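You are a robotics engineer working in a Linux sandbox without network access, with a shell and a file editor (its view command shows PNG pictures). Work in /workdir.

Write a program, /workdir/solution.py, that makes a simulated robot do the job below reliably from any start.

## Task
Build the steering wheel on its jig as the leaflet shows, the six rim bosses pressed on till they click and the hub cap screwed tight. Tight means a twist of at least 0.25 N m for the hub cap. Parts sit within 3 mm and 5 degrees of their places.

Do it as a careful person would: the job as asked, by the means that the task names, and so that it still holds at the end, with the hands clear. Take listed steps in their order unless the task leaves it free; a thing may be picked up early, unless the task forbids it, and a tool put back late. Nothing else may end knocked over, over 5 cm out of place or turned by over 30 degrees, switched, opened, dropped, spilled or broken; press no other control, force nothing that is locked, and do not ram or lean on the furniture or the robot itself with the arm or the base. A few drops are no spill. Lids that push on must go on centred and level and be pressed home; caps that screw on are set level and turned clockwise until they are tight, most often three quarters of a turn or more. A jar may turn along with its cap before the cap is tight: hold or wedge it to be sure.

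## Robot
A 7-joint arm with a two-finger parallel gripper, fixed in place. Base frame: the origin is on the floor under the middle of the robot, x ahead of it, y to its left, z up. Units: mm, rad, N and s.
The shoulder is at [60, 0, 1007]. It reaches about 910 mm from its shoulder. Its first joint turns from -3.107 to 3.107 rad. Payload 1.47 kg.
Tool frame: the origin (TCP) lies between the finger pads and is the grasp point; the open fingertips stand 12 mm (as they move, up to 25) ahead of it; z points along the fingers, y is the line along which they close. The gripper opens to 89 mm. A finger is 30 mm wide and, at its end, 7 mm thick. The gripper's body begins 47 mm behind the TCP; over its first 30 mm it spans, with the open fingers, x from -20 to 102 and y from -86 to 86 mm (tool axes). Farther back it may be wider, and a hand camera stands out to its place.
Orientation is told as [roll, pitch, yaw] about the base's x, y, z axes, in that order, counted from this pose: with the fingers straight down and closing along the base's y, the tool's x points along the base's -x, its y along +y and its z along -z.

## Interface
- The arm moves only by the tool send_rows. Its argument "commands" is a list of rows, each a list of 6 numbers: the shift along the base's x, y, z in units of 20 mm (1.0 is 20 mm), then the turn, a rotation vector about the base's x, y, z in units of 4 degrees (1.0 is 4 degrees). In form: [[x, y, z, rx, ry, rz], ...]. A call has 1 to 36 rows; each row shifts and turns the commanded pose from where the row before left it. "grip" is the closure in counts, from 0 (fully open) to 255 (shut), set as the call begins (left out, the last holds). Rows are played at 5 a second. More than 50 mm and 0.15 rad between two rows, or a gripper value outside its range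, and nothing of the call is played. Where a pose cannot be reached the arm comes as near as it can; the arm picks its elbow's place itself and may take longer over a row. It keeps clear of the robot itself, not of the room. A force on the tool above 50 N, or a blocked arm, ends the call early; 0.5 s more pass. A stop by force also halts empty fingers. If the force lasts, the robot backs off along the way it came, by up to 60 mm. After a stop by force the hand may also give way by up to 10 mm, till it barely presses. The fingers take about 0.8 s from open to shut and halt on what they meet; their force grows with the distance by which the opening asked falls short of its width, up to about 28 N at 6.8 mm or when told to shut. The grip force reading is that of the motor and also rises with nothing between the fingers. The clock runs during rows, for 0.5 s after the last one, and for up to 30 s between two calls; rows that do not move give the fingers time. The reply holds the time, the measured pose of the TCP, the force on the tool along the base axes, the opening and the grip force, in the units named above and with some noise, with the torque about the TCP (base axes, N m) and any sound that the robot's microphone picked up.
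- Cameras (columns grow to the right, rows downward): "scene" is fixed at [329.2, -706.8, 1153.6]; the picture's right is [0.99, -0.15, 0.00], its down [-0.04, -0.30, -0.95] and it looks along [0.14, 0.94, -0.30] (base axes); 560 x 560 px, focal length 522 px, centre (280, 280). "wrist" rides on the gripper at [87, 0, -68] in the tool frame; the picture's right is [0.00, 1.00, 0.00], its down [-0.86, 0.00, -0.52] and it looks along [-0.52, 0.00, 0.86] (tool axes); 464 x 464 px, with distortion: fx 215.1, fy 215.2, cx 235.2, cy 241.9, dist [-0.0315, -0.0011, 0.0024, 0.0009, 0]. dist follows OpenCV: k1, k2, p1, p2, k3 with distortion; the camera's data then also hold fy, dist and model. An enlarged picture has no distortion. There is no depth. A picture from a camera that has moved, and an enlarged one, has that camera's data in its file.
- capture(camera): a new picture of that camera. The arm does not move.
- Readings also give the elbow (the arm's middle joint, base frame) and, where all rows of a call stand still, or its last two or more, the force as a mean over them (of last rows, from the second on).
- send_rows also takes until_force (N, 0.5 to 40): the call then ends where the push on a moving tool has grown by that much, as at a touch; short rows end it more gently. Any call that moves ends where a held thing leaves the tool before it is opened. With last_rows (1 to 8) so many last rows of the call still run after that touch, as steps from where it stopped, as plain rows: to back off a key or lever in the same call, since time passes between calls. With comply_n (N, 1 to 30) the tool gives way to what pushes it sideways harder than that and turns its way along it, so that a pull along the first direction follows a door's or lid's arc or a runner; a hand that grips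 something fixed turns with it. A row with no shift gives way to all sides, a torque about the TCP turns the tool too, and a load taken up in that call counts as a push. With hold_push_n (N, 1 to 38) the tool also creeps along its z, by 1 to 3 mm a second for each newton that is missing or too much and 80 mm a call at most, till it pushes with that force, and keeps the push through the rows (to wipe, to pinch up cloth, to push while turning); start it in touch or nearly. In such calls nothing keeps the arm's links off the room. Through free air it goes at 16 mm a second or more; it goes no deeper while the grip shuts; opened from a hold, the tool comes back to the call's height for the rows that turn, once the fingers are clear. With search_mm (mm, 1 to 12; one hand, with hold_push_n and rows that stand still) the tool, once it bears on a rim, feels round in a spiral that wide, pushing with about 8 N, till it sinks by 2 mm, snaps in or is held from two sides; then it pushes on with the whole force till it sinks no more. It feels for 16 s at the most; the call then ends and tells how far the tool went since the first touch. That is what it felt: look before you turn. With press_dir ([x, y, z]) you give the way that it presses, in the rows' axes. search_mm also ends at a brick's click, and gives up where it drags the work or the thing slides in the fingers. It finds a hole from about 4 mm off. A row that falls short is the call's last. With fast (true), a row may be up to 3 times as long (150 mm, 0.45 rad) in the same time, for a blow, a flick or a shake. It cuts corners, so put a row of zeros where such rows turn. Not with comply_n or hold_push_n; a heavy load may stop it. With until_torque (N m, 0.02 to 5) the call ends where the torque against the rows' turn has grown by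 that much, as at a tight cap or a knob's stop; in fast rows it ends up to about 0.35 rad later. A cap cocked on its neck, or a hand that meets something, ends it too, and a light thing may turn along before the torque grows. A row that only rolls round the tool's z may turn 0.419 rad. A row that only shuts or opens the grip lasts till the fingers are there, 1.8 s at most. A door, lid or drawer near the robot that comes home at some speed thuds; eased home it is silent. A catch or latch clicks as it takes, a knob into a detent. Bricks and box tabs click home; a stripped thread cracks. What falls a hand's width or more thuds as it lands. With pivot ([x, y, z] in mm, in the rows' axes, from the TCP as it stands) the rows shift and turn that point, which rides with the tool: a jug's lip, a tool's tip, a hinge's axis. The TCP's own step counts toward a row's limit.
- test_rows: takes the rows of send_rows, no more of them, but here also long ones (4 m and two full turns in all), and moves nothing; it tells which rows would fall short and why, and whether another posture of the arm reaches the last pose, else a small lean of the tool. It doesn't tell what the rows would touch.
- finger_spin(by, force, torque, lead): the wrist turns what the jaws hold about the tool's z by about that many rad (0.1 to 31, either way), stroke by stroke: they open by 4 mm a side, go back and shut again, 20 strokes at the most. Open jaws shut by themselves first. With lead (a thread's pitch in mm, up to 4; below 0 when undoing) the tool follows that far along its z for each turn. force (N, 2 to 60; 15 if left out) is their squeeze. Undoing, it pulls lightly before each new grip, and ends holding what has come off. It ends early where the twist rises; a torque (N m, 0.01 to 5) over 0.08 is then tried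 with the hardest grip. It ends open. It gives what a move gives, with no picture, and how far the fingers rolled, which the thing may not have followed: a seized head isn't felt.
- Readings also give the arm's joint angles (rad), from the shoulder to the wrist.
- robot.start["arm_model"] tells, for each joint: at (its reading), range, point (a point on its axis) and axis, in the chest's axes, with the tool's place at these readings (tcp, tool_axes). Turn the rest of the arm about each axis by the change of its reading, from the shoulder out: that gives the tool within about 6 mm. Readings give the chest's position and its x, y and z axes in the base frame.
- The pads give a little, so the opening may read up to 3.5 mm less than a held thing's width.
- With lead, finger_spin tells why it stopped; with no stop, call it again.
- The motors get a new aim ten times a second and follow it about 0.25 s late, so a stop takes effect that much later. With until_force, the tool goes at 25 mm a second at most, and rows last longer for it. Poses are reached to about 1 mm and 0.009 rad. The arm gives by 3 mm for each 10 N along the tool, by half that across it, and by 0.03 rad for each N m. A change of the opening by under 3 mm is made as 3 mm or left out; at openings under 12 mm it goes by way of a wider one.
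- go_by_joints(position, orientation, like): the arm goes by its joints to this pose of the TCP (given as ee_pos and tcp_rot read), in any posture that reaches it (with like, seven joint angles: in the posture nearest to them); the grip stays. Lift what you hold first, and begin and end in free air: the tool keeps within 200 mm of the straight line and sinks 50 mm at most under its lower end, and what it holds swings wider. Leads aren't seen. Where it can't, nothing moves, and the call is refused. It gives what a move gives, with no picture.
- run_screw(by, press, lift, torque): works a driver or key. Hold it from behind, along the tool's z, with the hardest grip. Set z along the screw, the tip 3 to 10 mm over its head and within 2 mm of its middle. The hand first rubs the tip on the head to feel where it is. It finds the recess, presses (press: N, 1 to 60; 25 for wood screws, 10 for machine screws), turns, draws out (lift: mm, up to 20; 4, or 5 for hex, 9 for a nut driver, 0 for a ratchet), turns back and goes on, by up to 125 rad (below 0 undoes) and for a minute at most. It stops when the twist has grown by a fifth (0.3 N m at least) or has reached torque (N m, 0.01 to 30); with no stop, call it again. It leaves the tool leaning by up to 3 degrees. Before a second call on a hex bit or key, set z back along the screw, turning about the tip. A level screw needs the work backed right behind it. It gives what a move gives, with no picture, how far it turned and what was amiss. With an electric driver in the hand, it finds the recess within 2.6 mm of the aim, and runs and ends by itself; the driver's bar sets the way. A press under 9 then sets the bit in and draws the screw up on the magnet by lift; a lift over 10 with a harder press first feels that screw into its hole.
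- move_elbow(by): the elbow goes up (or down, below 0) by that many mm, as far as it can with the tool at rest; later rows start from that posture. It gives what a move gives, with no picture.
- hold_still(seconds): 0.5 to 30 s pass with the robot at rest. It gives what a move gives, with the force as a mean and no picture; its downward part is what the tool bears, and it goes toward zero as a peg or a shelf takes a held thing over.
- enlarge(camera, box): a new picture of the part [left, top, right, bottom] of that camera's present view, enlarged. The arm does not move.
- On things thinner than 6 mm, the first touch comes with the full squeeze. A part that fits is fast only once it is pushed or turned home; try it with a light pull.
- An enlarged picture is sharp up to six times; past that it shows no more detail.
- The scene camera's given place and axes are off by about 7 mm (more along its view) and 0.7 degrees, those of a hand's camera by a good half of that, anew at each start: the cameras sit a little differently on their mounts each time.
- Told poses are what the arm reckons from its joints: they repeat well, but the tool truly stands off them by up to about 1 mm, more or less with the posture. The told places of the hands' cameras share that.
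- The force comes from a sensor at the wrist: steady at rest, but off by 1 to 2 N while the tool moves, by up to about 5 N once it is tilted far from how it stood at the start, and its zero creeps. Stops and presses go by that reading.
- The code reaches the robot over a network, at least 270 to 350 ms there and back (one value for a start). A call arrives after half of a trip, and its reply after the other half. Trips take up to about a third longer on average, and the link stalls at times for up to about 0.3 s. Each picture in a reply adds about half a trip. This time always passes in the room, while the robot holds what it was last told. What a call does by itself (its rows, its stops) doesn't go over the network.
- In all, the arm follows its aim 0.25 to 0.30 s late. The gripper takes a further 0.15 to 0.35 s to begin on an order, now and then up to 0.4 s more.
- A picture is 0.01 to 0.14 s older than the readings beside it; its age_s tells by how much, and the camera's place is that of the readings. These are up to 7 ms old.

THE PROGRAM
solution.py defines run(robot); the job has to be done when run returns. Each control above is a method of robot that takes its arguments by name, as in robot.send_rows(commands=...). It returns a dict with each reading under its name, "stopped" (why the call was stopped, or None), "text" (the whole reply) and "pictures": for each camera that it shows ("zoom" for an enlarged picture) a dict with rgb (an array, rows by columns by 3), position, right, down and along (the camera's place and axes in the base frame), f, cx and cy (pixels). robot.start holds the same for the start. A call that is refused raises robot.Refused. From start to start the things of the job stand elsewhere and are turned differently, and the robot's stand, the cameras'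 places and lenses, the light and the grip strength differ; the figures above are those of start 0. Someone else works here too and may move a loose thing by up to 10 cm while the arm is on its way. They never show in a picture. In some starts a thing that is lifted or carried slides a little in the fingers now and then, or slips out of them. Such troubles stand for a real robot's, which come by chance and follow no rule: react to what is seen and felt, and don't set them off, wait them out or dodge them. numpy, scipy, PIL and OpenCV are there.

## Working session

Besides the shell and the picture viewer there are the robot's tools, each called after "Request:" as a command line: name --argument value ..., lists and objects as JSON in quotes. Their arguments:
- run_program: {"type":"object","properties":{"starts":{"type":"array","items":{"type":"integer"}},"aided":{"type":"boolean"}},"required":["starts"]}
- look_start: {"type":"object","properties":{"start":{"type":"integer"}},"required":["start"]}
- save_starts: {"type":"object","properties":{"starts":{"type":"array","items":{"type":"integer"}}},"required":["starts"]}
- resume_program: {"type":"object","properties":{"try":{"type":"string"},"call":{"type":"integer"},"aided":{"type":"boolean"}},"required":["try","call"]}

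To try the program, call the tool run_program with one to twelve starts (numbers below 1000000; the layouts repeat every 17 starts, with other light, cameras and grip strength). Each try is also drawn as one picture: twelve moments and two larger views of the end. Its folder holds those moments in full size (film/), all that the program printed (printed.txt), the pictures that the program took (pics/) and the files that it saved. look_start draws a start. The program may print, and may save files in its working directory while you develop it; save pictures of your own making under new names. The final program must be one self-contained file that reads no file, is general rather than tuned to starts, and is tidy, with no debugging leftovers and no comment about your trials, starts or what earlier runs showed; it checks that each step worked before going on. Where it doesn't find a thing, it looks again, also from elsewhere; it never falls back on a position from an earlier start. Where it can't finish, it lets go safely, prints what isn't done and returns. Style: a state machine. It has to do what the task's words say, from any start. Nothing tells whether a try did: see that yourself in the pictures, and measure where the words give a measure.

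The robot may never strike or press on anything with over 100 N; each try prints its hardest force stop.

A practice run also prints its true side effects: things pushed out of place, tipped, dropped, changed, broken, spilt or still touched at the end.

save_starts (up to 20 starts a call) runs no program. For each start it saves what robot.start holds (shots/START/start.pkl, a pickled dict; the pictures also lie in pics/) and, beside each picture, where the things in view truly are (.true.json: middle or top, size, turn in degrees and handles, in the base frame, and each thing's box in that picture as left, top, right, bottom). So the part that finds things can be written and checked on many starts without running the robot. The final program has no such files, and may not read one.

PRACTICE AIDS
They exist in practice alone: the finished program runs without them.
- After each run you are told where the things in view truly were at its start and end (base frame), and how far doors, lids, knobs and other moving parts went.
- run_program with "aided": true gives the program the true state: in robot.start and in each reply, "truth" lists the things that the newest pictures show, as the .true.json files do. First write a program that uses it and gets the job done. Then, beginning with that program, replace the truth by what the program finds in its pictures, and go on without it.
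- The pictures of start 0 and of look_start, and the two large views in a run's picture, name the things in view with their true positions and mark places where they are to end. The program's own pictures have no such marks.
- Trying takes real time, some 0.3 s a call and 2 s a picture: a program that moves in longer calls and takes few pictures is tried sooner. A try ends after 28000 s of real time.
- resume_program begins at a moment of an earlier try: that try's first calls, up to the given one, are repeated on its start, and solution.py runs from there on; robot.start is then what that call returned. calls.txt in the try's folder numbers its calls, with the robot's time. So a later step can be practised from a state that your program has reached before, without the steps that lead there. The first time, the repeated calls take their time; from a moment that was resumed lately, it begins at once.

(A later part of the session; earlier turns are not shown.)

```bash
cd /workdir/dev; cat p6_plan.py
```

```text
# ---------------------------------------------------------------- planning

HOVER = 70.0            # how far the hand stands back from a grasp to look
TRAVEL_HEIGHT = 60.0    # over the bench; the wheel and all loose parts are lower
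ON_ITS_SIDE = 1.7       # turned back at least so far, an overturned part doesn't fall on its back again
TILTS = np.radians([0, 5, 9, 13, 17, 21, 25, 30, 35, 40, 45])


def tilted(tilt, way):
    """The direction that is tilted so far from straight down, toward this heading."""
    return np.array([*polar(np.sin(tilt), way), -np.cos(tilt)])


LEANS = np.array([tilted(tilt, way) for tilt, way in product(np.radians(np.arange(0, 81, 4)), np.arange(24) * PI / 12)])


def release(kind, held, opening, side):
    """The pose over the origin in which a held part can be let go with this side as nearly up as the hand allows."""
    wanted = held[:3, :3] @ side
    ups = np.vstack([LEANS, wanted])
    lowest = (apply(held, kind.shape.hull) @ ups.T).min(0)
    gap = np.maximum(lowest + 1 - (hand_points(opening) @ ups.T).min(0), 0)
    fall = ups @ apply(held, kind.middle) - lowest + gap - kind.middle[2]
    cost = np.arccos(np.clip(ups @ wanted, -1, 1)) + 0.012 * gap + 10 * ((gap > 12) | (fall > 55) | (ups[:, 2] > -0.15))
    best = cost.argmin()
    swing = np.cross(ups[best], -Z)
    frame = POINTING_DOWN @ pose(turn=unit(swing) * np.arcsin(min(length(swing), 1))) @ held
    return shifted(frame, (*-apply(frame, kind.middle)[:2], gap[best] - apply(frame, kind.shape.hull)[:, 2].min()))


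@dataclass
class Grasp:
    part: Part
    site: Site
    angle: float
    tool: np.ndarray
    width: float
    opening: int
    cost: float

    @property
    def hover(self):
        return self.tool @ pose(-Z * HOVER)

    def squared(self, held):
        """How a part that lay so between the open fingers lies once the pads have turned it square."""
        line = held[:3, :3] @ (*polar(1.0, self.angle), 0)
        turn = np.cross(line, Y * np.sign(line[1]))
        return turned_about(apply(held, self.site.point), unit(turn) * np.arcsin(length(turn))) @ held


@dataclass(eq=False)
class Seat:
    """A place on the wheel, as a pose in the jig's frame."""
    kind: Kind
    index: int
    pose: np.ndarray
    cost: float = 0.0


class Bench:
    """What is known of the bench, and the plans that follow from it."""

    def __init__(self):
        self.jig = self.leaflet = None
        self.wheel = JIG
        self.filled = []
        self.loose = []
        self.ground = []

    @property
    def level(self):
        return self.jig[2, 3]

    @property
    def clear_height(self):
        """The height above which nothing is in the way."""
        return max([self.level + TRAVEL_HEIGHT] + [part.hull[:, 2].max() + 10 for part in self.loose])

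    def free_seats(self, kind):
        taken = [seat.index for seat in self.filled if seat.kind is kind]
        return [Seat(kind, index, frame) for index, frame in enumerate(kind.seats) if index not in taken]

    def due(self):
        """The kind of part that the leaflet asks for next."""
        return next(filter(self.free_seats, KINDS), None)

    def unaccounted(self, kind):
        return len(self.free_seats(kind)) > sum(part.kind is kind for part in self.loose)

    def on_seat(self, seat):
        return Part(seat.kind, self.jig @ seat.pose)

    def parts(self):
        """All known parts, loose or fitted."""
        return self.loose + [self.on_seat(seat) for seat in self.filled]

    def is_new(self, part):
        """Whether a part could lie there, besides all that is known."""
        return self.room(part.middle[None]) > -2 and all(length(other.middle - part.middle) > 10 for other in self.parts())

    def seat_under(self, part):
        """The free seat that the part lies on, home or not yet pressed or screwed down, if any."""
        return next((seat for seat in self.free_seats(part.kind) for proud in (0, 0.5, 1)
                     if part.apart(shifted(self.on_seat(seat).pose, Z * proud * part.kind.proud)) < 3), None)

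    def set_filled(self, seats):
        self.filled, self.wheel = seats, Shape()
        self.wheel.add(JIG, np.eye(4))
        for seat in seats:
            self.wheel.add(seat.kind.shape, seat.pose)

    def off_ground(self, points):
        """How far these points lie outside of the area where things have been seen on the bench."""
        sides = ConvexHull(np.vstack(self.ground)[:, :2]).equations
        return (points[:, :2] @ sides[:, :2].T + sides[:, 2]).max()

    def surrounded(self, view, place, radius):
        """Whether the view shows the bench or the jig round this place."""
        around = place + ring(radius, -10, 16)
        return radius_of(place) < 930 and np.maximum(view.shows("grey", around), view.shows("tan", around)).mean() > 0.4

    def could_lie(self, part, view):
        """Whether a part that seems to be there is in full view, and neither a known thing nor a drawing on the leaflet."""
        middle = part.middle[None]
        if view.inside(view.project(part.hull)).mean() < 0.8:
            return False
        if self.leaflet is not None:
            into = inverse(self.leaflet)
            if LEAFLET.hides(apply(into, middle), (into @ view.camera)[:3, 3], 0)[0]:
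                return False
        return self.surrounded(view, part.middle, part.kind.size + 12) and self.unaccounted(part.kind) and self.room(middle) > 6

    def evidence(self, view, kind):
        """What each pixel says for (1) or against (-1) a further part of this kind; known things say little."""
        known = [(part.kind.shape, part.pose) for part in self.parts() if part.kind.material == kind.material] + [(HUB, self.jig)]
        chart = 2 * np.maximum(view.classes[kind.material], view.classes["bronze"] * (kind.material == "brass")) - 1
        chart = np.where(view.covered(known), np.minimum(chart, 0.2), chart)
        return np.where(view.covered([view.hand] + [(LEAFLET, self.leaflet)] * (self.leaflet is not None)), 0, chart)

    def suspects(self, view, kind):
        """The places where the view shows more of this kind's material than is known, the largest first."""
        patches = cv2.morphologyEx(np.uint8(self.evidence(view, kind) > 0.3), cv2.MORPH_OPEN, np.ones((4, 4)))
        _, _, sizes, centres = cv2.connectedComponentsWithStats(cv2.morphologyEx(patches, cv2.MORPH_CLOSE, np.ones((15, 15))))
        places = view.on_level(centres[1:], self.level + 20)
        areas = sizes[1:, cv2.CC_STAT_AREA] * (np.linalg.norm(places - view.camera[:3, 3], axis=1) / view.focal) ** 2
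        return [place for area, place in sorted(zip(areas, places), key=lambda pair: -pair[0])
                if 150 < area < 9000 and self.off_ground(place[None]) < 200
                and (length(place - self.jig[:3, 3]) < 170 or self.surrounded(view, place, kind.size + 20))]

    def find_anyhow(self, views, kind, place):
        """The part that best explains the views of this place, in whatever pose, and the support for it."""
        charts = [cv2.GaussianBlur(np.float32(self.evidence(view, kind)), (0, 0), 2.5) for view in views]
        fits = [locate(views, kind, [frame], pose(apply(frame, kind.middle)), ANYHOW, self.covers())
                for frame in rough_poses(views, charts, kind, place, self.level)]
        fits = [(Part(kind, frame), support * self.is_new(Part(kind, frame))) for frame, support in fits]
        return max(fits, key=lambda pair: pair[1] + 0.04 * pair[0].pose[2, 2])

    def forget_near(self, place):
        self.loose = [part for part in self.loose if length((part.middle - place)[:2]) > 150 + part.kind.size]

    def in_the_way(self, part):
        """Whether the part lies on the jig, or where the handle of a spoke is still to come."""
        skin = apply(inverse(self.jig) @ part.pose, part.kind.shape.skin)
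        for seat in self.free_seats(SPOKE):
            x, y, z = apply(inverse(seat.pose), skin).T
            if ((x > 120) & (x < 176) & (abs(y) < 13) & (z > -4)).any():
                return True
        return np.linalg.norm(skin[:, :2], axis=1).min() < 135

    def covers(self, but=None):
        """All that may hide a thing in a picture."""
        things = [(self.wheel, self.jig, 0.0)] + [(p.kind.shape, p.pose, 0.0) for p in self.loose if p is not but]
        return things + ([] if self.leaflet is None else [(LEAFLET, self.leaflet, 0.0)])

    def room_above(self, points):
        """The clearance, beyond a safe margin, from the leaflet and from the robot's own column."""
        room = np.linalg.norm((points - SHOULDER)[:, :2], axis=1).min() - 95
        if self.leaflet is not None:
            room = min(room, LEAFLET.clearances(apply(inverse(self.leaflet), points)).min() - 12)
        return room

    def room(self, points, but=None):
        """The clearance of these points from everything on the bench."""
        room, low = self.room_above(points) + 4, points[points[:, 2] < self.clear_height + 15]
        things = [(self.wheel, self.jig, self.jig[:3, 3], 175)]
        things += [(p.kind.shape, p.pose, p.middle, p.kind.size) for p in self.loose if p is not but]
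        for shape, frame, middle, size in things:
            near = low[np.linalg.norm(low - middle, axis=1) < size + 30]
            room = shape.clearances(apply(inverse(frame), near), 22.0).min(initial=room)
        return room

    def hand_room(self, tool, opening, but=None):
        return self.room(apply(tool, hand_points(opening)), but)

    def grasps_at(self, part, site, angle, z):
        """Grasps with the fingers along z: wide or narrow on their way in, as deep as the bench allows or shallower."""
        contact, tip, floor = apply(part.pose, site.point) + Z * site.rise, fingertip(site.width), self.level + site.floor
        on_edge = part.kind.round and lean(part.pose) > 1.0
        y = unit(np.cross(z, part.pose[:3, :3] @ (Z * np.sign(np.cos(angle)) if on_edge else (*polar(1.0, angle + PI / 2), 0))))
        tool = np.eye(4)
        tool[:3, :3] = np.c_[np.cross(y, z), y, z]
        slant, depth = tool[2, 0], site.depth
        from_corner = (contact[2] - floor) / (abs(slant) - z[2]) if abs(slant) > 0.19 else 15.0
        tool[:3, 3] = contact - tool[:3, :3] @ (np.sign(slant) * min(from_corner - 15, 0), 0, tip - depth)
        if not reachable(tool, 3):
            return
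        skin = apply(inverse(tool) @ part.pose, part.kind.shape.skin)
        between = skin[(abs(skin[:, 0]) < 17) & (skin[:, 2] < tip) & (skin[:, 2] > tip - 45), 1]
        if not len(between) or np.ptp(between) > site.width + 11:
            return
        tool = tool @ pose(Y * (between.min() + between.max()) / 2)
        cost = site.cost + 10 * lean(tool) + 5 * abs(y[2]) + 0.3 * abs(station_of(tool)[3])
        width = min(site.width, np.ptp(between))
        for spare in (16, 8):
            opening = int(np.ptp(between) + spare)
            lowest = min(apply(tool, hand_points(gap))[:, 2].min() for gap in (opening, round(width)))
            least = max(floor - lowest, 0) / -z[2]
            for back in (least, least + 4, least + 9.5):
                if depth - back >= 2.5:
                    penalty = 8 / (depth - back) - 8 / depth + (16 - spare) / 12
                    yield Grasp(part, site, angle, tool @ pose(-Z * back), width, opening, cost + penalty)

    def feasible(self, grasp):
        """Whether the grasp is within reach and the hand meets nothing else on its way in."""
        steps = [(grasp.tool @ pose(-Z * back), grasp.opening) for back in (0, 12, 25, 45)] + [(grasp.hover, FULLY_OPEN)]
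        return (reachable(grasp.tool) and reachable(grasp.hover, 2)
                and all(self.hand_room(*step, grasp.part) > 2.5 for step in steps))

    def grasps(self, part, site, tilts):
        """The feasible grasps: square to a part that leans, then from the least tilt on."""
        outward = azimuth_of(apply(part.pose, site.point))
        square = outward + wrap(heading(part.pose) + site.angles[0] - outward, PI / 2)
        ways = [outward, square] if abs(square - outward) > 0.05 else [outward]
        fans = [[tilted(tilt, way) for way in ways[:1 + bool(tilt)]] for tilt in tilts]
        if 0.05 < lean(part.pose) < 0.7:
            fans.insert(0, [-part.pose[:3, 2] * np.sign(part.pose[2, 2])])
        for fan in fans:
            found = [grasp for z in fan for angle in site.angles for grasp in self.grasps_at(part, site, angle, z)]
            yield from filter(self.feasible, sorted(found, key=lambda grasp: grasp.cost))

    def seat_for(self, kind, held, width):
        """The best free seat for a part that lies so in the hand."""
        seats = []
        for seat, spin in product(self.free_seats(kind), np.arange(24 if kind.round else 1) * PI / 12):
            tool = self.jig @ seat.pose @ yawed(spin) @ inverse(held)
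            if reachable(tool) and lean(tool) < 0.3 and tool[2, 2] < 0:
                seats.append(Seat(kind, seat.index, seat.pose @ yawed(spin), abs(station_of(tool)[3])))
        for seat in sorted(seats, key=lambda s: s.cost):
            tool = self.jig @ seat.pose @ inverse(held)
            if (min(self.hand_room(tool, round(width + spare)) for spare in (0, 14)) > 0
                    and self.hand_room(tool @ pose(-Z * HOVER), FULLY_OPEN) > 3):
                return seat
        return None

    def fitting_grasp(self, part):
        """The best grasp by which the part can go straight to a seat."""
        best = None
        for grasp in islice(self.grasps(part, part.kind.sites[0], TILTS[:3]), 2 if part.kind.round else 6):
            seat = self.seat_for(part.kind, inverse(grasp.tool) @ part.pose, grasp.width)
            if seat:
                grasp.cost += seat.cost
                best = grasp if best is None or grasp.cost < best.cost else best
        return best

    def turning_grasp(self, part):
        """The grasp that best allows to turn an overturned part back; the hand is tilted beforehand the other way."""
        outward, found = azimuth_of(part.middle), []
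        for site, quarter, tilt in product(part.kind.sites, range(4), TILTS[::2] + 0.13):
            on_rim = part.kind.round and lean(part.pose) < 1.0
            way = (outward if on_rim else heading(part.pose, 2 * part.kind.round) + site.angles[0]) + quarter * PI / 2
            if tilt < 0.5 or abs(np.sin(way - outward)) > 0.75:
                for angle in site.angles:
                    for grasp in islice(self.grasps_at(part, site, angle, tilted(tilt, way)), 1):
                        left = off_upright(release(part.kind, inverse(grasp.tool) @ part.pose, grasp.opening, Z))
                        found += [(grasp.cost + 30 * left, grasp)] * int(left < ON_ITS_SIDE)
        return next(filter(self.feasible, (grasp for _, grasp in sorted(found, key=lambda pair: pair[0]))), None)

    def fetching_grasp(self, part):
        """A grasp that is only good enough to bring the part to a better place."""
        turning = off_upright(part.pose) > 0.8 and self.turning_grasp(part)
        found = (next(self.grasps(part, site, TILTS), None) for site in part.kind.sites)
        return turning or min(filter(None, found), key=lambda grasp: grasp.cost, default=None)

    def hooks(self, part, way):
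        """Poses within reach that have the closed fingertips just behind the part, for a push along 'way'."""
        for height, point in product((3, 11), sorted((apply(part.pose, site.point) for site in part.kind.sites), key=radius_of)):
            for tilt in np.arange(0, 1.0, 0.08):
                tool = from_station(azimuth_of(point), radius_of(point), self.level + height, pitch=tilt)
                behind = (shifted(tool @ pose((15, 0, -fingertip(0))), -way * back) for back in range(0, 70, 2))
                tool = next((tool for tool in behind if self.hand_room(tool, 0) > 2.5), None)
                if tool is not None and reachable(tool) and reachable(shifted(tool, Z * 40)):
                    yield tool

    def stroke_for(self, part):
        """Where a push starts, and its shift, that brings the part to a place where it can be gripped."""
        start, skin = part.pose, apply(part.pose, part.kind.shape.skin[::4])
        for turn, distance in product((0, 0.5, -0.5, 1, -1, 1.6, -1.6, 2.3, -2.3, PI), (80, 40)):
            shift = -np.array([*polar(distance, azimuth_of(part.middle) + turn), 0])
            rooms = [self.room(skin + shift * share, part) for share in np.linspace(0, 1, 5)]
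            part.pose = shifted(start, shift)
            better = min(rooms) >= min(rooms[0] - 1, 3) and self.fetching_grasp(part)
            part.pose = start
            for tool in self.hooks(part, unit(shift)) if better else ():
                steps = [shifted(tool, shift * share) for share in (0.25, 0.5, 0.75, 1)]
                if all(reachable(step) and self.hand_room(step, 0, part) > 2.5 for step in steps):
                    return tool, shift
        return None

    def parking_place(self, part, held, opening):
        """A free place on the bench to let a held part go: its pose then, and the pose in which it should come to rest."""
        kind = part.kind
        freed = release(kind, held, opening, Z)
        upright = off_upright(freed) < ON_ITS_SIDE
        freed = freed if upright else release(kind, held, opening, -Z)
        rest = turned_about(kind.middle, X * PI * (not upright))
        rest = pose(apply(freed, kind.middle) * (1, 1, 0), Z * heading(freed)) @ pose(-kind.middle * (1, 1, 0)) @ rest
        azimuth = azimuth_of(self.jig[:3, 3])
        spots = [from_station(azimuth + along / radius, radius, self.level)[:3, 3]
                 for radius in range(330, 650, 30) for along in range(-750, 751, 30)]
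        for spot in sorted(spots, key=lambda spot: length(spot - part.middle) + 0.5 * radius_of(spot)):
            for turn in sorted(np.arange(-6, 6) * PI / 6, key=abs):
                frame = pose(spot, Z * (heading(part.pose) - heading(freed) + turn))
                parked, tool = Part(kind, frame @ rest), frame @ freed @ inverse(held)
                sideways = abs(np.sin(heading(tool, 2) - azimuth_of(spot))) > 0.85
                if (np.linalg.norm((parked.hull - self.jig[:3, 3])[:, :2], axis=1).min() > 200
                        and reachable(tool, -8) and (lean(tool) < 0.85 or sideways) and self.off_ground(parked.hull) < 0
                        and self.room(apply(parked.pose, kind.shape.skin[::4])) > 16
                        and self.hand_room(tool, opening) > 6 and self.hand_room(tool @ pose(-Z * HOVER), opening) > 6
                        and (kind is not self.due() or (self.fitting_grasp if upright else self.turning_grasp)(parked))):
                    return frame @ freed, parked.pose
        raise Setback(f"there is no room to set the {kind.name} down")

    def route(self, start, end, points):
        """Tool poses from start to end: up, round the robot's column and clear of the leaflet, and down."""
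        first, last = station_of(start), station_of(end)
        last[0] = first[0] + wrap(last[0] - first[0])
        for station, tool in ((first, start), (last, end)):
            station[2] += max(self.clear_height - apply(tool, points)[:, 2].min(), 0)
        best = (-np.inf, [])
        for limit in (2000, 620, 540, 460, 380):
            inward = [np.minimum(station, (np.inf, limit, np.inf, np.inf, np.inf, np.inf)) for station in (first, last)]
            stations, poses = [first, *inward, last], [from_station(*first)]
            for a, b in zip(stations[:-1], stations[1:]):
                change = b - a
                distance = length((change[0] * max(a[1], b[1]), change[1], change[2]))
                count = int(np.ceil(max(distance / 45, length((change[0] + change[3], *change[4:])) / 0.135)))
                poses += [from_station(*(a + change * (k + 1) / count)) for k in range(count)]
            poses = [shifted(tool, Z * max(self.clear_height - apply(tool, points)[:, 2].min(), 0)) for tool in poses]
            room = min(min(self.room_above(apply(tool, points)), 0) - 100 * (not reachable(tool, 6)) for tool in poses)
            best = max(best, (room, poses), key=lambda option: option[0])
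            if room >= 0:
                break
        if best[0] < -8:
            raise Setback("there is no free way for the hand")
        return best[1] + [end]
```

```bash
cd /workdir/dev; sed -n 1,290p p7_machine.py
```

```text
# ---------------------------------------------------------------- the state machine

class State(Enum):
    FIND_JIG = auto()
    CALIBRATE = auto()
    SURVEY = auto()
    SEEK = auto()
    CHOOSE = auto()
    DRAG = auto()
    LOOK = auto()
    GRIP = auto()
    CARRY = auto()
    PARK = auto()
    INSERT = auto()
    TIGHTEN = auto()
    CHECK = auto()
    PRESS = auto()
    INSPECT = auto()
    RECOVER = auto()
    GIVE_UP = auto()
    DONE = auto()


PINCH = Z * 17.0        # where the pads hold a part, in the tool frame
SLIDES = [pose((x, 0, z)) @ turned_about(PINCH, Y * turn)
          for turn in (0, 0.15, -0.15, 0.35, -0.35) for x, z in ((0, 0), (0, 6), (6, 0), (-6, 0))][1:]
STATIONS = ([(turn, 450, 310, 0.4) for turn in (0, 0.45, 0.9, -0.45, -0.9)]     # turn from the jig, radius, height, pitch
            + [(turn, 350, 260, 0.0) for turn in (-1.3, -0.8, 0, 0.8, 1.3)]
            + [(turn, 520, 260, 0.65) for turn in (0.9, 0.5, -0.5, -0.9)])
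MOST_SETBACKS, MOST_DETOURS = 60, 20


class Builder:
    def __init__(self, robot):
        self.arm, self.bench = Arm(robot), Bench()
        self.calibrated = False
        self.part = self.grasp = self.held = self.seat = None   # the part in work; 'held' is its pose in the tool frame
        self.fetching = False                                   # it is only being brought to a better place
        self.stations, self.suspects, self.examined = [], [], []
        self.thorough_surveys = 0                               # since a part was last found
        self.failed = None
        self.setbacks = self.retries = 0                        # in all, and with this grip
        self.misses = self.detours = 0                          # since a part last went home
        self.remarks = []

    def run(self, state=State.FIND_JIG):
        while state is not State.DONE:
            try:
                state = getattr(self, state.name.lower())()
            except Setback as setback:
                print(f"{state.name}: {setback}")
                if state is State.GIVE_UP:
                    break
                self.setbacks += 1
                self.failed, state = state, State.RECOVER if self.setbacks <= MOST_SETBACKS else State.GIVE_UP
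        self.report()

    def report(self):
        for kind in KINDS:
            missing = len(self.bench.free_seats(kind))
            print(f"{kind.name}: " + (f"NOT DONE, {missing} of {len(kind.seats)} not fitted" if missing else "done"))
        for remark in self.remarks:
            print(remark)

    # ---- helpers

    @property
    def kind(self):
        return self.part.kind

    @property
    def held_part(self):
        return Part(self.kind, self.arm.tool @ self.held)

    @property
    def holding(self):
        return self.held is not None and self.arm.opening > 0.5 * self.grasp.width

    def travel(self, tool, opening=None):
        """Goes there through free air; an awkward posture of the arm is first put right."""
        arm, bench = self.arm, self.bench
        points = hand_points(round(max(arm.opening, opening or 0)))
        if self.held is not None:
            points = np.vstack([points, apply(self.held, self.kind.shape.hull)])
        if arm.cramped or (arm.askew and self.held is None):
            azimuth, _, _, twist, _, _ = station_of(arm.aim)
            middle = from_station(azimuth, 460, bench.clear_height + 170, np.clip(twist, -2, 2))
            arm.play(arm.rows_through(bench.route(arm.aim, middle, points), 46.0), middle)
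            arm.aim = arm.tool
            with suppress(Setback):
                arm.swing_to(middle)
        arm.move(*bench.route(arm.aim, tool, points), opening=opening)

    def viewpoints(self, place, distance, turns, least_pitch):
        """Tool poses from which the camera looks at this place from several sides, as far as the arm reaches them."""
        for turn in turns:
            tools = [pointing_down(place, turn) @ pose(turn=Y * pitch) @ pose(-apply(self.arm.mount, Z * distance))
                     for pitch in np.arange(least_pitch, 1.2, 0.2)]
            yield from islice((tool for tool in tools if reachable(tool) and self.bench.hand_room(tool, FULLY_OPEN) > 10), 1)

    def begin_survey(self, trouble=None):
        """Lists the places to look from. After trouble the survey starts there, and is thorough."""
        bench = self.bench
        self.stations = [from_station(azimuth_of(bench.jig[:3, 3]) + turn, radius, bench.level + height, pitch=pitch)
                         for turn, radius, height, pitch in STATIONS]
        self.examined = []
        if trouble is not None:
            self.thorough_surveys += 1
            self.stations.sort(key=lambda tool: length(tool[:3, 3] - trouble))
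            self.stations[:0] = self.viewpoints(trouble * (1, 1, 0) + Z * bench.level, 330, (0.0, 0.8, -0.8), 0.3)
        return State.SURVEY

    def refit(self, view, part):
        """The part as the view shows it, shifted and turned on its level, and the support for that."""
        frame, support = locate([view], part.kind, [part.pose], pose(part.middle), LYING, self.bench.covers(but=part))
        if part.kind is BOSS:
            frame = frame @ yawed(heading(inverse(frame) @ part.pose))
        return Part(part.kind, frame), support

    def measure(self, part):
        """The part as a new picture from close by shows it."""
        seen, support = self.refit(self.arm.look(padded(part.hull, 10)), part)
        if support < FAIR_FIT:
            raise Setback(f"the {part.kind.name} isn't where it was")
        return seen

    def scan(self, view):
        """Notes the parts that lie flat on the bench and aren't known yet; each is proved in an enlarged picture."""
        bench = self.bench
        found = [(score, Part(kind, frame)) for kind in KINDS if bench.unaccounted(kind)
                 for score, frame in kind.pattern.spot(view, bench.level, 0.65)]
        found = [part for _, part in sorted(found, key=lambda pair: -pair[0]) if bench.could_lie(part, view)]
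        while found:
            rivals = [part for part in found if length(part.middle - found[0].middle) < 0.6 * found[0].kind.size]
            close = self.arm.look(padded(np.vstack([part.hull for part in rivals[:4]]), 10))
            best, support = None, 0.0
            for part in rivals[:4]:
                if support < GOOD_FIT:
                    best, support = max((best, support), self.refit(close, part), key=lambda pair: pair[1])
            if support > (GOOD_FIT if self.thorough_surveys else FAIR_FIT + 0.05):
                bench.loose.append(best)
                bench.ground.append(best.hull)
            found = [part for part in found if part not in rivals and bench.could_lie(part, view)]

    def jig_as_seen(self, view, place, covers=()):
        """The jig's pose as this view shows it near that place."""
        bench = self.bench
        jig, support = refine([view], bench.wheel, bench.jig, pose(place), IN_PLACE, FINE[1:], covers)
        return jig if support > 0.35 else bench.jig

    def sits(self, view, seat, proud=0.0):
        """Whether the view shows a part on this seat."""
        bench, kind = self.bench, seat.kind
        expected = bench.on_seat(seat)
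        jig = self.jig_as_seen(view, expected.middle, [(kind.shape, expected.pose, 0.0)] * (seat not in bench.filled))
        expected.pose = shifted(jig @ seat.pose, Z * proud)
        others = [(other.kind.shape, jig @ other.pose, 0.0) for other in bench.filled if other is not seat]
        frame, support = locate([view], kind, [expected.pose], pose(expected.middle), LYING, [(JIG, jig, 0.0), *others])
        return support > FAIR_FIT and expected.apart(frame) < 2.5

    def sense_hold(self, view=None):
        """Measures anew how the part lies in the hand, and tells whether it was seen there."""
        if not self.holding:
            raise Setback(f"the {self.kind.name} has slipped out of the hand")
        view = view or self.arm.look(padded(self.held_part.hull, 10))
        holds = [self.held, self.grasp.squared(self.held)] + [slide @ self.held for slide in SLIDES]
        frame, support = locate([view], self.kind, [view.tool @ held for held in holds], view.tool @ pose(PINCH), IN_HAND)
        if support > FAIR_FIT:
            self.held = inverse(view.tool) @ frame
        return support > FAIR_FIT

    def lower(self, target, force):
        """Lowers the held part by feel, also past touches that it slides off; gives how far it stays short."""
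        arm = self.arm
        for _ in range(4):
            before = arm.tool[2, 3]
            touched = arm.feel(shifted(target, -Z * 3), force, pace=1.5)["stopped"]
            gap = arm.tool[2, 3] - target[2, 3]
            if not touched or gap < 1 or before - arm.tool[2, 3] < 0.7:
                break
        return gap

    def put_down(self):
        """Lowers the held part where it is, till it touches."""
        self.arm.feel(shifted(self.arm.aim, Z * (self.bench.level - self.held_part.hull[:, 2].min() - 5)), 5)

    def let_go(self):
        self.arm.grip(self.grasp.width + 14)
        self.part, self.held = self.held_part, None
        self.arm.move(self.arm.aim @ pose(-Z * 12), self.arm.aim @ pose(-Z * HOVER))

    def note_fitted(self):
        """Takes the seat as filled; a finished step of the leaflet is looked over."""
        self.bench.set_filled(self.bench.filled + [self.seat])
        self.misses = self.detours = 0
        return State.CHOOSE if self.bench.free_seats(self.seat.kind) else State.INSPECT

    # ---- states

    def find_jig(self):
        """Finds the jig in the fixed camera's picture, or else by looking round, and then from above."""
        arm, bench = self.arm, self.bench
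        scene = View(arm.call("capture", camera="scene")["pictures"]["scene"])
        rough = [frame for _, frame in JIG_PATTERN.spot(scene, BENCH_GUESS)[:1]]
        azimuths = [azimuth_of(frame[:3, 3]) for frame in rough]
        for azimuth in azimuths + [azimuth_of(arm.tool[:3, 3]) + turn for turn in (0, 0.6, -0.6, 1.2, -1.2)]:
            arm.swing_to(from_station(azimuth, 400, BENCH_GUESS + 300, pitch=0.3))
            found = JIG_PATTERN.spot(arm.look(), BENCH_GUESS, 0.7)
            if found:
                bench.jig = found[0][1]
                for _, leaflet in LEAFLET_PATTERN.spot(scene, BENCH_GUESS)[:len(rough)]:
                    bench.leaflet = shifted(leaflet, (bench.jig - rough[0])[:3, 3])
                return State.CALIBRATE
        print("The jig is not to be seen.")
        return State.GIVE_UP

    def calibrate(self):
        """Fits the jig and the camera's true place to views from all sides; a light touch gives the height."""
        arm, bench = self.arm, self.bench
        views = []
        for twist in (2.4, 1.2, 0.0, -1.2, -2.4):
            self.travel(pointing_down(bench.jig[:3, 3] + Z * 140, twist) @ pose(X * 15), FULLY_OPEN)
            views.append(arm.look(apply(bench.jig, JIG.hull)))

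        def adjust(height_spread, reaches):
            jig, correction = bench.jig, arm.correction
            sights = [Sight(view, JIG, lambda x, told=view.told: inverse(told @ correction @ pose(x[4:7], x[7:]))
                            @ jig @ pose(x[:3], Z * x[3]), [view.hand]) for view in views]
            x = fit(sights, (15, 15, height_spread, 0.1, 6, 6, 6, 0.012, 0.012, 0.012), reaches)
            bench.jig, arm.correction = jig @ pose(x[:3], Z * x[3]), correction @ pose(x[4:7], x[7:])
            for view in views:
                view.camera = view.told @ arm.correction
            return min(sight.support(x) for sight in sights)

        adjust(10, (14, 10, 7, 5, 3))
        if adjust(10, FINE) < POOR_FIT:
            raise Setback("the jig doesn't match its pictures")
        spot = min(apply(bench.jig, ring(100, PLATE_TOP, 6, SIXTH / 2)), key=radius_of)
        touch = pointing_down(spot + Z * fingertip(0), 0.0)
        self.travel(shifted(touch, Z * 60), 0)
        arm.move(shifted(touch, Z * 25))
        if not arm.feel(shifted(touch, -Z * 25), 5, pace=2.5)["stopped"]:
            raise Setback("the jig's plate wasn't felt")
        bench.jig = shifted(bench.jig, Z * (arm.tool[2, 3] - touch[2, 3]))
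        adjust(1e-3, COARSE)
        if adjust(1e-3, FINE) < FAIR_FIT:
            raise Setback("the jig's height doesn't match its pictures")
        bench.ground.append(apply(bench.jig, JIG.hull))
        self.travel(from_station(azimuth_of(bench.jig[:3, 3]), 420, bench.level + 300, pitch=0.85), FULLY_OPEN)
        for _, leaflet in LEAFLET_PATTERN.spot(arm.look(), bench.level, 0.6)[:1]:
            bench.leaflet = leaflet
        self.calibrated = True
        return self.begin_survey()

    def survey(self):
        """Looks over the bench from one place after another, till all parts are accounted for."""
        bench = self.bench
        if self.stations and any(map(bench.unaccounted, KINDS)):
            self.travel(self.stations.pop(0), FULLY_OPEN)
            view = self.arm.look()
            self.scan(view)
            self.suspects = [(kind, place) for kind in KINDS if self.thorough_surveys and bench.unaccounted(kind)
                             for place in bench.suspects(view, kind)]
            return State.SEEK if self.suspects else State.SURVEY
        if bench.due() is None or any(part.kind is bench.due() for part in bench.loose):
            self.thorough_surveys = 0
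            return State.CHOOSE
        if self.thorough_surveys < 2:
            return self.begin_survey(bench.jig[:3, 3])
        print(f"No further {bench.due().name} is to be found.")
        return State.GIVE_UP

    def seek(self):
        """Looks from several sides at a place where a missing part may lie in any pose."""
        bench = self.bench
        if not self.suspects:
            return State.SURVEY
        kind, place = self.suspects.pop(0)
        if (not bench.unaccounted(kind) or any(length(part.middle - place) < 0.6 * part.kind.size for part in bench.loose)
                or any(other is kind and length(spot - place) < 15 for other, spot in self.examined)):
            return State.SEEK
        self.examined.append((kind, place))
        views = []
        for tool in self.viewpoints(place, 120 + kind.size, (-2.0, 0.0, 2.0), 0.0):
            self.travel(tool, FULLY_OPEN)
            views.append(self.arm.look(padded(place[None], 1.3 * kind.size + 25)))
        if len(views) < 2:
            return State.SEEK
```

```bash
cd /workdir/dev; sed -n 291,540p p7_machine.py; cat p9_debug.py
```

```text
        part, support = bench.find_anyhow(views, kind, place)
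        if support > POOR_FIT and length((part.middle - place)[:2]) > 15 + kind.size / 2:
            self.suspects.insert(0, (kind, part.middle))
            return State.SEEK
        if support < FAIR_FIT + 0.05:
            return State.SEEK
        self.part, self.seat = part, bench.seat_under(part)
        if self.seat and kind is not CAP:
            self.thorough_surveys = 0
            return State.PRESS if kind is BOSS else self.note_fitted()
        bench.loose.append(part)
        return State.SEEK

    def choose(self):
        """Picks the next part and its grasp: one that can be fitted at once, or else one to be brought nearer."""
        bench, kind = self.bench, self.bench.due()
        if kind is None:
            return State.DONE
        if self.detours > MOST_DETOURS:
            print(f"No {kind.name} can be brought to where it can be taken properly.")
            return State.GIVE_UP
        parts = [part for part in bench.loose if part.kind is kind]
        if not parts:
            return self.begin_survey(bench.jig[:3, 3])
        blocking = [part for part in bench.loose if bench.in_the_way(part)]
        for candidates, self.fetching in (([p for p in blocking if p in parts], False), (blocking, True),
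                                          (parts, False), (parts, True)):
            plan = bench.fetching_grasp if self.fetching else bench.fitting_grasp
            grasp = min(filter(None, map(plan, candidates)), key=lambda grasp: grasp.cost, default=None)
            if grasp:
                self.part, self.grasp, self.retries = grasp.part, grasp, 0
                return State.LOOK
        self.part = min(parts, key=lambda part: radius_of(part.middle))
        return State.DRAG

    def drag(self):
        """Slides a part that can't be gripped where it lies over the bench, with the closed fingertips."""
        arm, bench, part = self.arm, self.bench, self.part
        stroke = bench.stroke_for(part)
        self.detours += 1
        if stroke is None:
            print(f"The {self.kind.name} can't be gripped where it lies.")
            return State.GIVE_UP
        tool, shift = stroke
        self.travel(shifted(tool, Z * 40), 0)
        before = part.pose
        part.pose = self.measure(part).pose
        tool = shifted(tool, part.middle - apply(before, self.kind.middle))
        if part.apart(before) > 4:
            return State.CHOOSE
        arm.move(tool, pace=5, until_force=6)
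        arm.move(shifted(tool, shift), pace=5, until_force=12)
        arm.back_off(Z * 40)
        bench.forget_near(part.middle + shift)
        return self.begin_survey(part.middle + shift)

    def look(self):
        """Measures the chosen part from close by."""
        bench, grasp, part = self.bench, self.grasp, self.part
        self.travel(grasp.hover, FULLY_OPEN)
        seen = self.measure(part)
        change = seen.apart(part.pose)
        grasp.tool = seen.pose @ inverse(part.pose) @ grasp.tool
        part.pose = seen.pose
        fits = change < 8 and reachable(grasp.tool, 2) and bench.hand_room(grasp.tool, grasp.opening, part) > 1.5
        return State.GRIP if fits else State.CHOOSE

    def grip(self):
        """Goes down round the part by feel, if it still lies there, closes and lifts."""
        arm, grasp, part, name = self.arm, self.grasp, self.part, self.kind.name
        arm.move(grasp.tool @ pose(-Z * 30), opening=grasp.opening, pace=14)
        seen, support = self.refit(arm.look(padded(part.hull, 10)), part)
        if support < POOR_FIT or length(seen.middle - part.middle) > 4:
            raise Setback(f"the {name} has been moved")
        if arm.feel(grasp.tool, 6)["stopped"] and length((arm.tool - grasp.tool)[:3, 3]) > 2.5:
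            raise Setback(f"the fingers met something on their way to the {name}")
        held = inverse(arm.tool) @ part.pose
        arm.grip(0)
        if abs(arm.opening - grasp.width) > 4:
            raise Setback(f"the fingers closed to {arm.opening:.0f} mm, which is not on the {name}")
        self.held = held
        self.bench.loose.remove(part)
        self.seat = self.bench.seat_under(part)
        if self.seat and self.kind is CAP:
            return State.TIGHTEN
        arm.move(shifted(arm.aim, Z * 8), shifted(arm.aim, Z * 32), pace=12)
        return State.CARRY

    def carry(self):
        """Checks the hold and takes the part to above its seat."""
        bench = self.bench
        if not self.sense_hold() or self.fetching:
            return State.PARK
        self.seat = bench.seat_for(self.kind, self.held, self.grasp.width)
        if self.seat is None:
            return State.PARK
        goal = bench.on_seat(self.seat).pose
        self.travel(shifted(goal, Z * (bench.clear_height - goal[2, 3])) @ inverse(self.held))
        return State.INSERT

    def park(self):
        """Sets the held part down on a free place; one that was overturned is left to tip upright."""
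        arm, bench, kind = self.arm, self.bench, self.kind
        self.detours += 1
        freed, rest = bench.parking_place(self.held_part, self.held, round(self.grasp.width + 14))
        self.travel(shifted(freed, Z * 32) @ inverse(self.held))
        self.sense_hold()
        target = freed @ inverse(self.held)
        floor = bench.level + 3 - apply(target, hand_points(round(arm.opening)))[:, 2].min()
        arm.move(shifted(target, Z * 28), until_force=8)
        self.lower(shifted(target, Z * max(floor, 0)), 6)
        self.let_go()
        arm.grip(FULLY_OPEN)
        self.part = Part(kind, rest)
        if off_upright(freed) > 0.3:
            return self.begin_survey(self.part.middle)
        bench.loose.append(self.measure(self.part))
        return State.CHOOSE

    def insert(self):
        """Lines the part up with its seat, as seen in one picture with it, and lowers it by feel."""
        arm, kind, seated = self.arm, self.kind, self.bench.on_seat(self.seat)
        arm.heard = ""
        aside = (*polar(0.8 * (self.misses > 1), 2.4 * self.misses), 0)
        for count in range(4):
            view = arm.look(padded(np.vstack([self.held_part.hull, seated.hull]), max(40 - kind.size / 2, 10)))
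            before = self.held_part
            if not self.sense_hold(view):
                raise Setback(f"the {kind.name} isn't seen in the hand")
            if self.held_part.apart(before.pose) > 4:
                raise Setback(f"the {kind.name} has slid in the hand")
            jig = self.jig_as_seen(view, seated.middle, [(kind.shape, self.held_part.pose, 1.5)])
            above = shifted(jig @ self.seat.pose, Z * (kind.entry + 4) + aside)
            if kind.round:
                above = above @ yawed(heading(inverse(above) @ self.held_part.pose))
            miss = self.held_part.apart(above, (1, 1, 0.4))
            target = above @ inverse(self.held)
            arm.move(target, pace=5, until_force=8)
            if count and miss < 1.5:
                break
        gap = self.lower(shifted(target, -Z * (kind.entry + 4 - kind.proud)), 10)
        if not self.holding or gap > 2.5:
            self.misses += 1
            raise Setback(f"the {kind.name} stays {gap:.1f} mm over its seat")
        if kind is CAP:
            return State.TIGHTEN
        self.let_go()
        return State.CHECK

    def tighten(self):
        """Screws the cap on till the twist stops the wrist."""
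        arm = self.arm
        for _ in range(4):
            stopped = arm.call("finger_spin", by=31.0, force=28, torque=0.4, lead=1.75)["stopped"]
            if stopped:
                break
        arm.aim = arm.tool
        self.let_go()
        arm.move(pointing_down(arm.aim[:3, 3], 0.0))
        if "torque" not in str(stopped):
            raise Setback(f"the cap didn't come tight: {stopped}")
        return State.CHECK

    def check(self):
        """Proves in a picture that the part sits on its seat."""
        arm, kind = self.arm, self.kind
        unpressed = kind is BOSS and "snap" not in arm.heard
        arm.grip(FULLY_OPEN)
        if not self.sits(arm.look(padded(self.bench.on_seat(self.seat).hull, 20)), self.seat, kind.proud * unpressed):
            raise Setback(f"the {kind.name} isn't seen on its seat")
        return State.PRESS if unpressed else self.note_fitted()

    def press(self):
        """Presses the boss home with the closed fingertips."""
        arm, boss = self.arm, self.bench.on_seat(self.seat)
        top = boss.middle * (1, 1, 0) + Z * (boss.hull[:, 2].max() + fingertip(0))
        touch = pointing_down(top, station_of(arm.aim)[3])
        self.travel(shifted(touch, Z * 30), 0)
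        arm.heard = ""
        for _ in range(3):
            arm.move(shifted(touch, Z * 10), pace=10)
            arm.feel(shifted(touch, -Z * 4), 4, pace=2)
            arm.push_down(44, lambda: "snap" in arm.heard)
            arm.back_off(Z * 30)
            if "snap" in arm.heard:
                break
        else:
            self.remarks.append(f"NOT SURE: no click was heard from rim boss {self.seat.index + 1}")
        return self.note_fitted()

    def inspect(self):
        """Looks over the parts of a finished step, from further sides where one isn't seen on its seat."""
        bench, kind = self.bench, self.seat.kind
        doubtful = [seat for seat in bench.filled if seat.kind is kind]
        for tool in self.viewpoints(bench.jig[:3, 3] + Z * 30, 280, (0.0, 1.5, -1.5), 0.1):
            if doubtful:
                self.travel(tool, FULLY_OPEN)
                doubtful = [seat for seat in doubtful if not self.sits(self.arm.look(padded(bench.on_seat(seat).hull, 25)), seat)]
        if doubtful:
            self.part = bench.on_seat(doubtful[0])
            bench.set_filled([seat for seat in bench.filled if seat not in doubtful])
            raise Setback(f"a {kind.name} is no longer seen on its seat")
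        return State.CHOOSE

    def recover(self):
        """Lifts clear, then tries again with a part that is still held, or looks anew where things went wrong."""
        arm, bench = self.arm, self.bench
        if not self.calibrated:
            arm.back_off(Z * 80)
            return State.FIND_JIG
        if self.holding:
            arm.back_off(Z * max(bench.clear_height - self.held_part.hull[:, 2].min(), 5))
            self.retries += 1
            if self.retries < 6:
                return State.CARRY if self.retries < 3 else State.PARK
            self.put_down()
        if self.held is not None:
            self.part, self.held = self.held_part, None
        arm.grip(max(arm.opening + 10, self.grasp.opening if self.grasp else 0))
        arm.back_off(-arm.tool[:3, 2] * 40)
        if self.failed in (State.SURVEY, State.SEEK):
            return self.failed
        if self.part is None:
            return State.CHOOSE
        bench.forget_near(self.part.middle)
        return self.begin_survey(self.part.middle)

    def give_up(self):
        """Sets down what is held and takes the hand away."""
        arm = self.arm
        if self.holding:
            self.put_down()
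        arm.grip(arm.opening + 14)
        arm.back_off(-arm.tool[:3, 2] * 80)
        return State.DONE


def run(robot):
    Builder(robot).run()


# ================================================================ DEVELOPMENT HOOKS
import sys as _sys, time as _time, pickle as _pickle, traceback as _tb
np.set_printoptions(suppress=True, precision=2, linewidth=200)
_N = {"call": 0, "fit": 0, "t0": _time.time(), "clock": 0, "state": ""}
_call0, _refine0, _fit0 = Arm.call, refine, fit
_LAST = {}
_print0 = print


def print(*a, **k):
    s = " ".join(map(str, a))
    with open("log.txt", "a") as f:
        f.write(s + "\n")
    if not s.startswith(("   ", "==")):
        _print0(f"{_N['call']} " + s.replace("; the commanded pose is now the measured one", "").replace("a move fell short: ", "")[:130])


def _call(self, name, **k):
    r = _call0(self, name, **k)
    _N["call"] += 1
    _N["clock"] = r.get("clock", _N["clock"])
    if name not in ("enlarge", "capture"):
        opts = {a: b for a, b in k.items() if a not in ("commands", "like", "orientation", "position")}
        extra = [l for l in r["text"].split("\n") if not l.startswith(("chest", "elbow", "joint", "clock", "ee_pos", "tcp_rot", "wrist_force", "moment", "opening", "finger_force", "mean force"))]
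        print(f"   #{_N['call']} t{_N['clock']:.0f} {name[:5]} {len(k.get('commands', []))} {opts} p{np.array(r['ee_pos'])} F{np.array(r['wrist_force'])} Mz{r['moment'][2]} op{r['opening']} q{np.round(r['joint angles'], 1)} az{azimuth_of(apply(self.tool, -Z * 247)):.1f} {' | '.join(extra)[:400].replace('the force on the tool changed by as much as was asked; the commanded pose now lies on the row', 'TOUCH').replace("'s line, as far along as the tool got", "")}")
    return r


def _fit(sights, spread, reaches, start=None):
    x = _fit0(sights, spread, reaches, start)
    _LAST["s"], _LAST["x"] = sights, x
    if len(x) > 6:
        print("   calib", np.round(x, 4).tolist(), [round(s.support(x), 2) for s in sights])
    return x


def _draw(name, f, sup, x, sights, note=""):
    _N["fit"] += 1
    print(f"   fit{_N['fit']} {name} sup {sup:.2f} n{len(sights[0].points)} {note} at{f[:3, 3]} h{np.degrees(heading(f)):.0f} up{f[2, 2]:.3f}")
    ims = []
    for s in sights:
        im = np.clip((s.view.rgb / 255.0) ** 0.75 * 255, 0, 255).astype(np.uint8)
        if len(s.points):
            px, m = s.place(x)[0], abs(s.misses(x))
            for p, t, e, sc in zip(px, s.trust, m, s.scale):
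                cv2.circle(im, tuple(np.round(p * 16).astype(int).tolist()), 12, (0, 255, 0) if t > 0 and e < max(0.6, 1 / sc) else (255, 0, 255), -1, cv2.LINE_AA, 4)
        cv2.putText(im, f"{_N['fit']} {_N['state']} {sup:.2f}", (4, 16), 0, 0.55, (255, 255, 0), 2)
        ims.append(im)
    cv2.imwrite(f"fit{_N['fit']:04d}.jpg", np.hstack(ims)[..., ::-1])


def _refine(views, shape, frame, about, spread, reaches, covers):
    f, sup = _refine0(views, shape, frame, about, spread, reaches, covers)
    x = _LAST["x"]
    if any(k.shape is shape for k in KINDS):
        _LAST.setdefault("tries", []).append((f, sup, x, _LAST["s"]))
    else:
        _draw("wheel", f, sup, x, _LAST["s"], f"d{x[:3]} r{np.degrees(x[3:])}")
    return f, sup


_locate0 = locate


def locate(views, kind, guesses, about, spread, covers=()):
    _LAST["tries"] = []
    f, sup = _locate0(views, kind, guesses, about, spread, covers)
    i = next(i for i, t in enumerate(_LAST["tries"]) if t[0] is f)
    d = inverse(about) @ f @ inverse(guesses[0]) @ about
    _draw(kind.name.split()[-1], f, sup, *_LAST["tries"][i][2:], f"try{i}/{len(_LAST['tries'])} d{d[:3, 3]} r{np.degrees(turn_between(np.eye(4), d))}")
    return f, sup


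_move0 = Arm.move


def _move(self, *a, **k):
    _move0(self, *a, **k)


Arm.call, refine, fit, Arm.move = _call, _refine, _fit, _move


class _P(_pickle.Pickler):
    def persistent_id(self, o):
        if isinstance(o, Kind):
            return ("kind", KINDS.index(o))
        if o is _LAST.get("robot"):
            return ("robot", 0)
        if isinstance(o, type) and o.__name__ in ("Part", "Grasp", "Seat", "Bench", "Arm", "View", "Shape", "Site"):
            return ("class", o.__name__)
        if isinstance(o, State):
            return ("state", o.name)

    def reducer_override(self, o):
        if type(o).__name__ in ("Part", "Grasp", "Seat", "Bench", "Arm", "View", "Shape", "Site"):
            return object.__new__, (type(o),), o.__dict__
        return NotImplemented


class _U(_pickle.Unpickler):
    def persistent_load(self, p):
        return {"kind": lambda: KINDS[p[1]], "robot": lambda: _LAST["robot"], "class": lambda: globals()[p[1]], "state": lambda: State[p[1]]}[p[0]]()


def _save(self, name):
    import gzip
    _LAST["robot"] = self.arm.robot
    lens = self.arm.lens
    lens.rgb, lens.smooth = np.zeros_like(lens.rgb), None
    lens.__dict__.pop("classes", None)
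    with gzip.open(f"ck{_N['call']:04d}_{name}.pk", "wb", 1) as f:
        _P(f).dump((self.__dict__, _N["call"], _N["fit"]))


def _resume(robot, path):
    import gzip
    _LAST["robot"] = robot
    b = Builder.__new__(Builder)
    try:
        b.__init__(type("R", (), {"start": _pickle.load(open("/workdir/shots/0/start.pkl", "rb"))}))
    except Exception:
        _tb.print_exc(file=_sys.stdout)
    d, _N["call"], _N["fit"] = _U(gzip.open(path)).load()
    for key in ("arm", "bench"):
        for a, v in getattr(b, key).__dict__.items():
            d[key].__dict__.setdefault(a, v)
    b.__dict__.update(d)
    return b, State[path.split("_")[-1][:-3].upper()]


def _wrap_state(name):
    inner = getattr(Builder, name)

    def outer(self):
        _N["state"] = name
        g = self.grasp
        info = ""
        if name == "look":
            info = f"{g.part.kind.name} at {g.part.middle} r{radius_of(g.part.middle):.0f} fetch {self.fetching} lean {np.degrees(lean(g.tool)):.0f} twist {station_of(g.tool)[3]:.2f} open {g.opening} site {apply(inverse(g.part.pose) @ g.tool, Z * fingertip(g.site.width))}"
        if name == "insert":
            info = f"seat {self.seat.index} twist {station_of(self.arm.tool)[3]:.2f}"
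        if name in ("choose", "grip", "carry", "insert", "press", "tighten", "park", "recover", "check", "inspect"):
            _save(self, name)
        print(f"== {name} real {_time.time() - _N['t0']:.0f} {info}")
        try:
            return inner(self)
        except Setback:
            raise
        except Exception:
            _tb.print_exc(file=_sys.stdout)
            raise
    setattr(Builder, name, outer)


for _s in State:
    if _s is not State.DONE:
        _wrap_state(_s.name.lower())


_lower0, _find0 = Builder.lower, Bench.find_anyhow


def _lower(self, *a):
    gap = _lower0(self, *a)
    print(f"   gap {gap:.1f}")
    return gap


def _find(self, views, kind, place):
    import gzip
    for v in views:
        v.__dict__.pop("classes", None)
    sm = [v.smooth for v in views]
    for v in views:
        v.smooth = None
    with gzip.open(f"seek{_N['call']:04d}.pk", "wb", 1) as f:
        _P(f).dump((self, views, kind, place))
    for v, s in zip(views, sm):
        v.smooth = s
    part, support = _find0(self, views, kind, place)
    print("   " * int(support < 0.45 or (part.pose[2, 2] > 0.99 and part.middle[2] - self.level < 15)) + f"SEEK {kind.name[-5:]} {support:.2f}", "" if part is None else f"up {part.pose[2, 2]:.1f} z {part.middle[2] - self.level:.0f} rjig {length((part.middle - self.jig[:3, 3])[:2]):.0f}")
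    return part, support


Builder.lower, Bench.find_anyhow = _lower, _find
```

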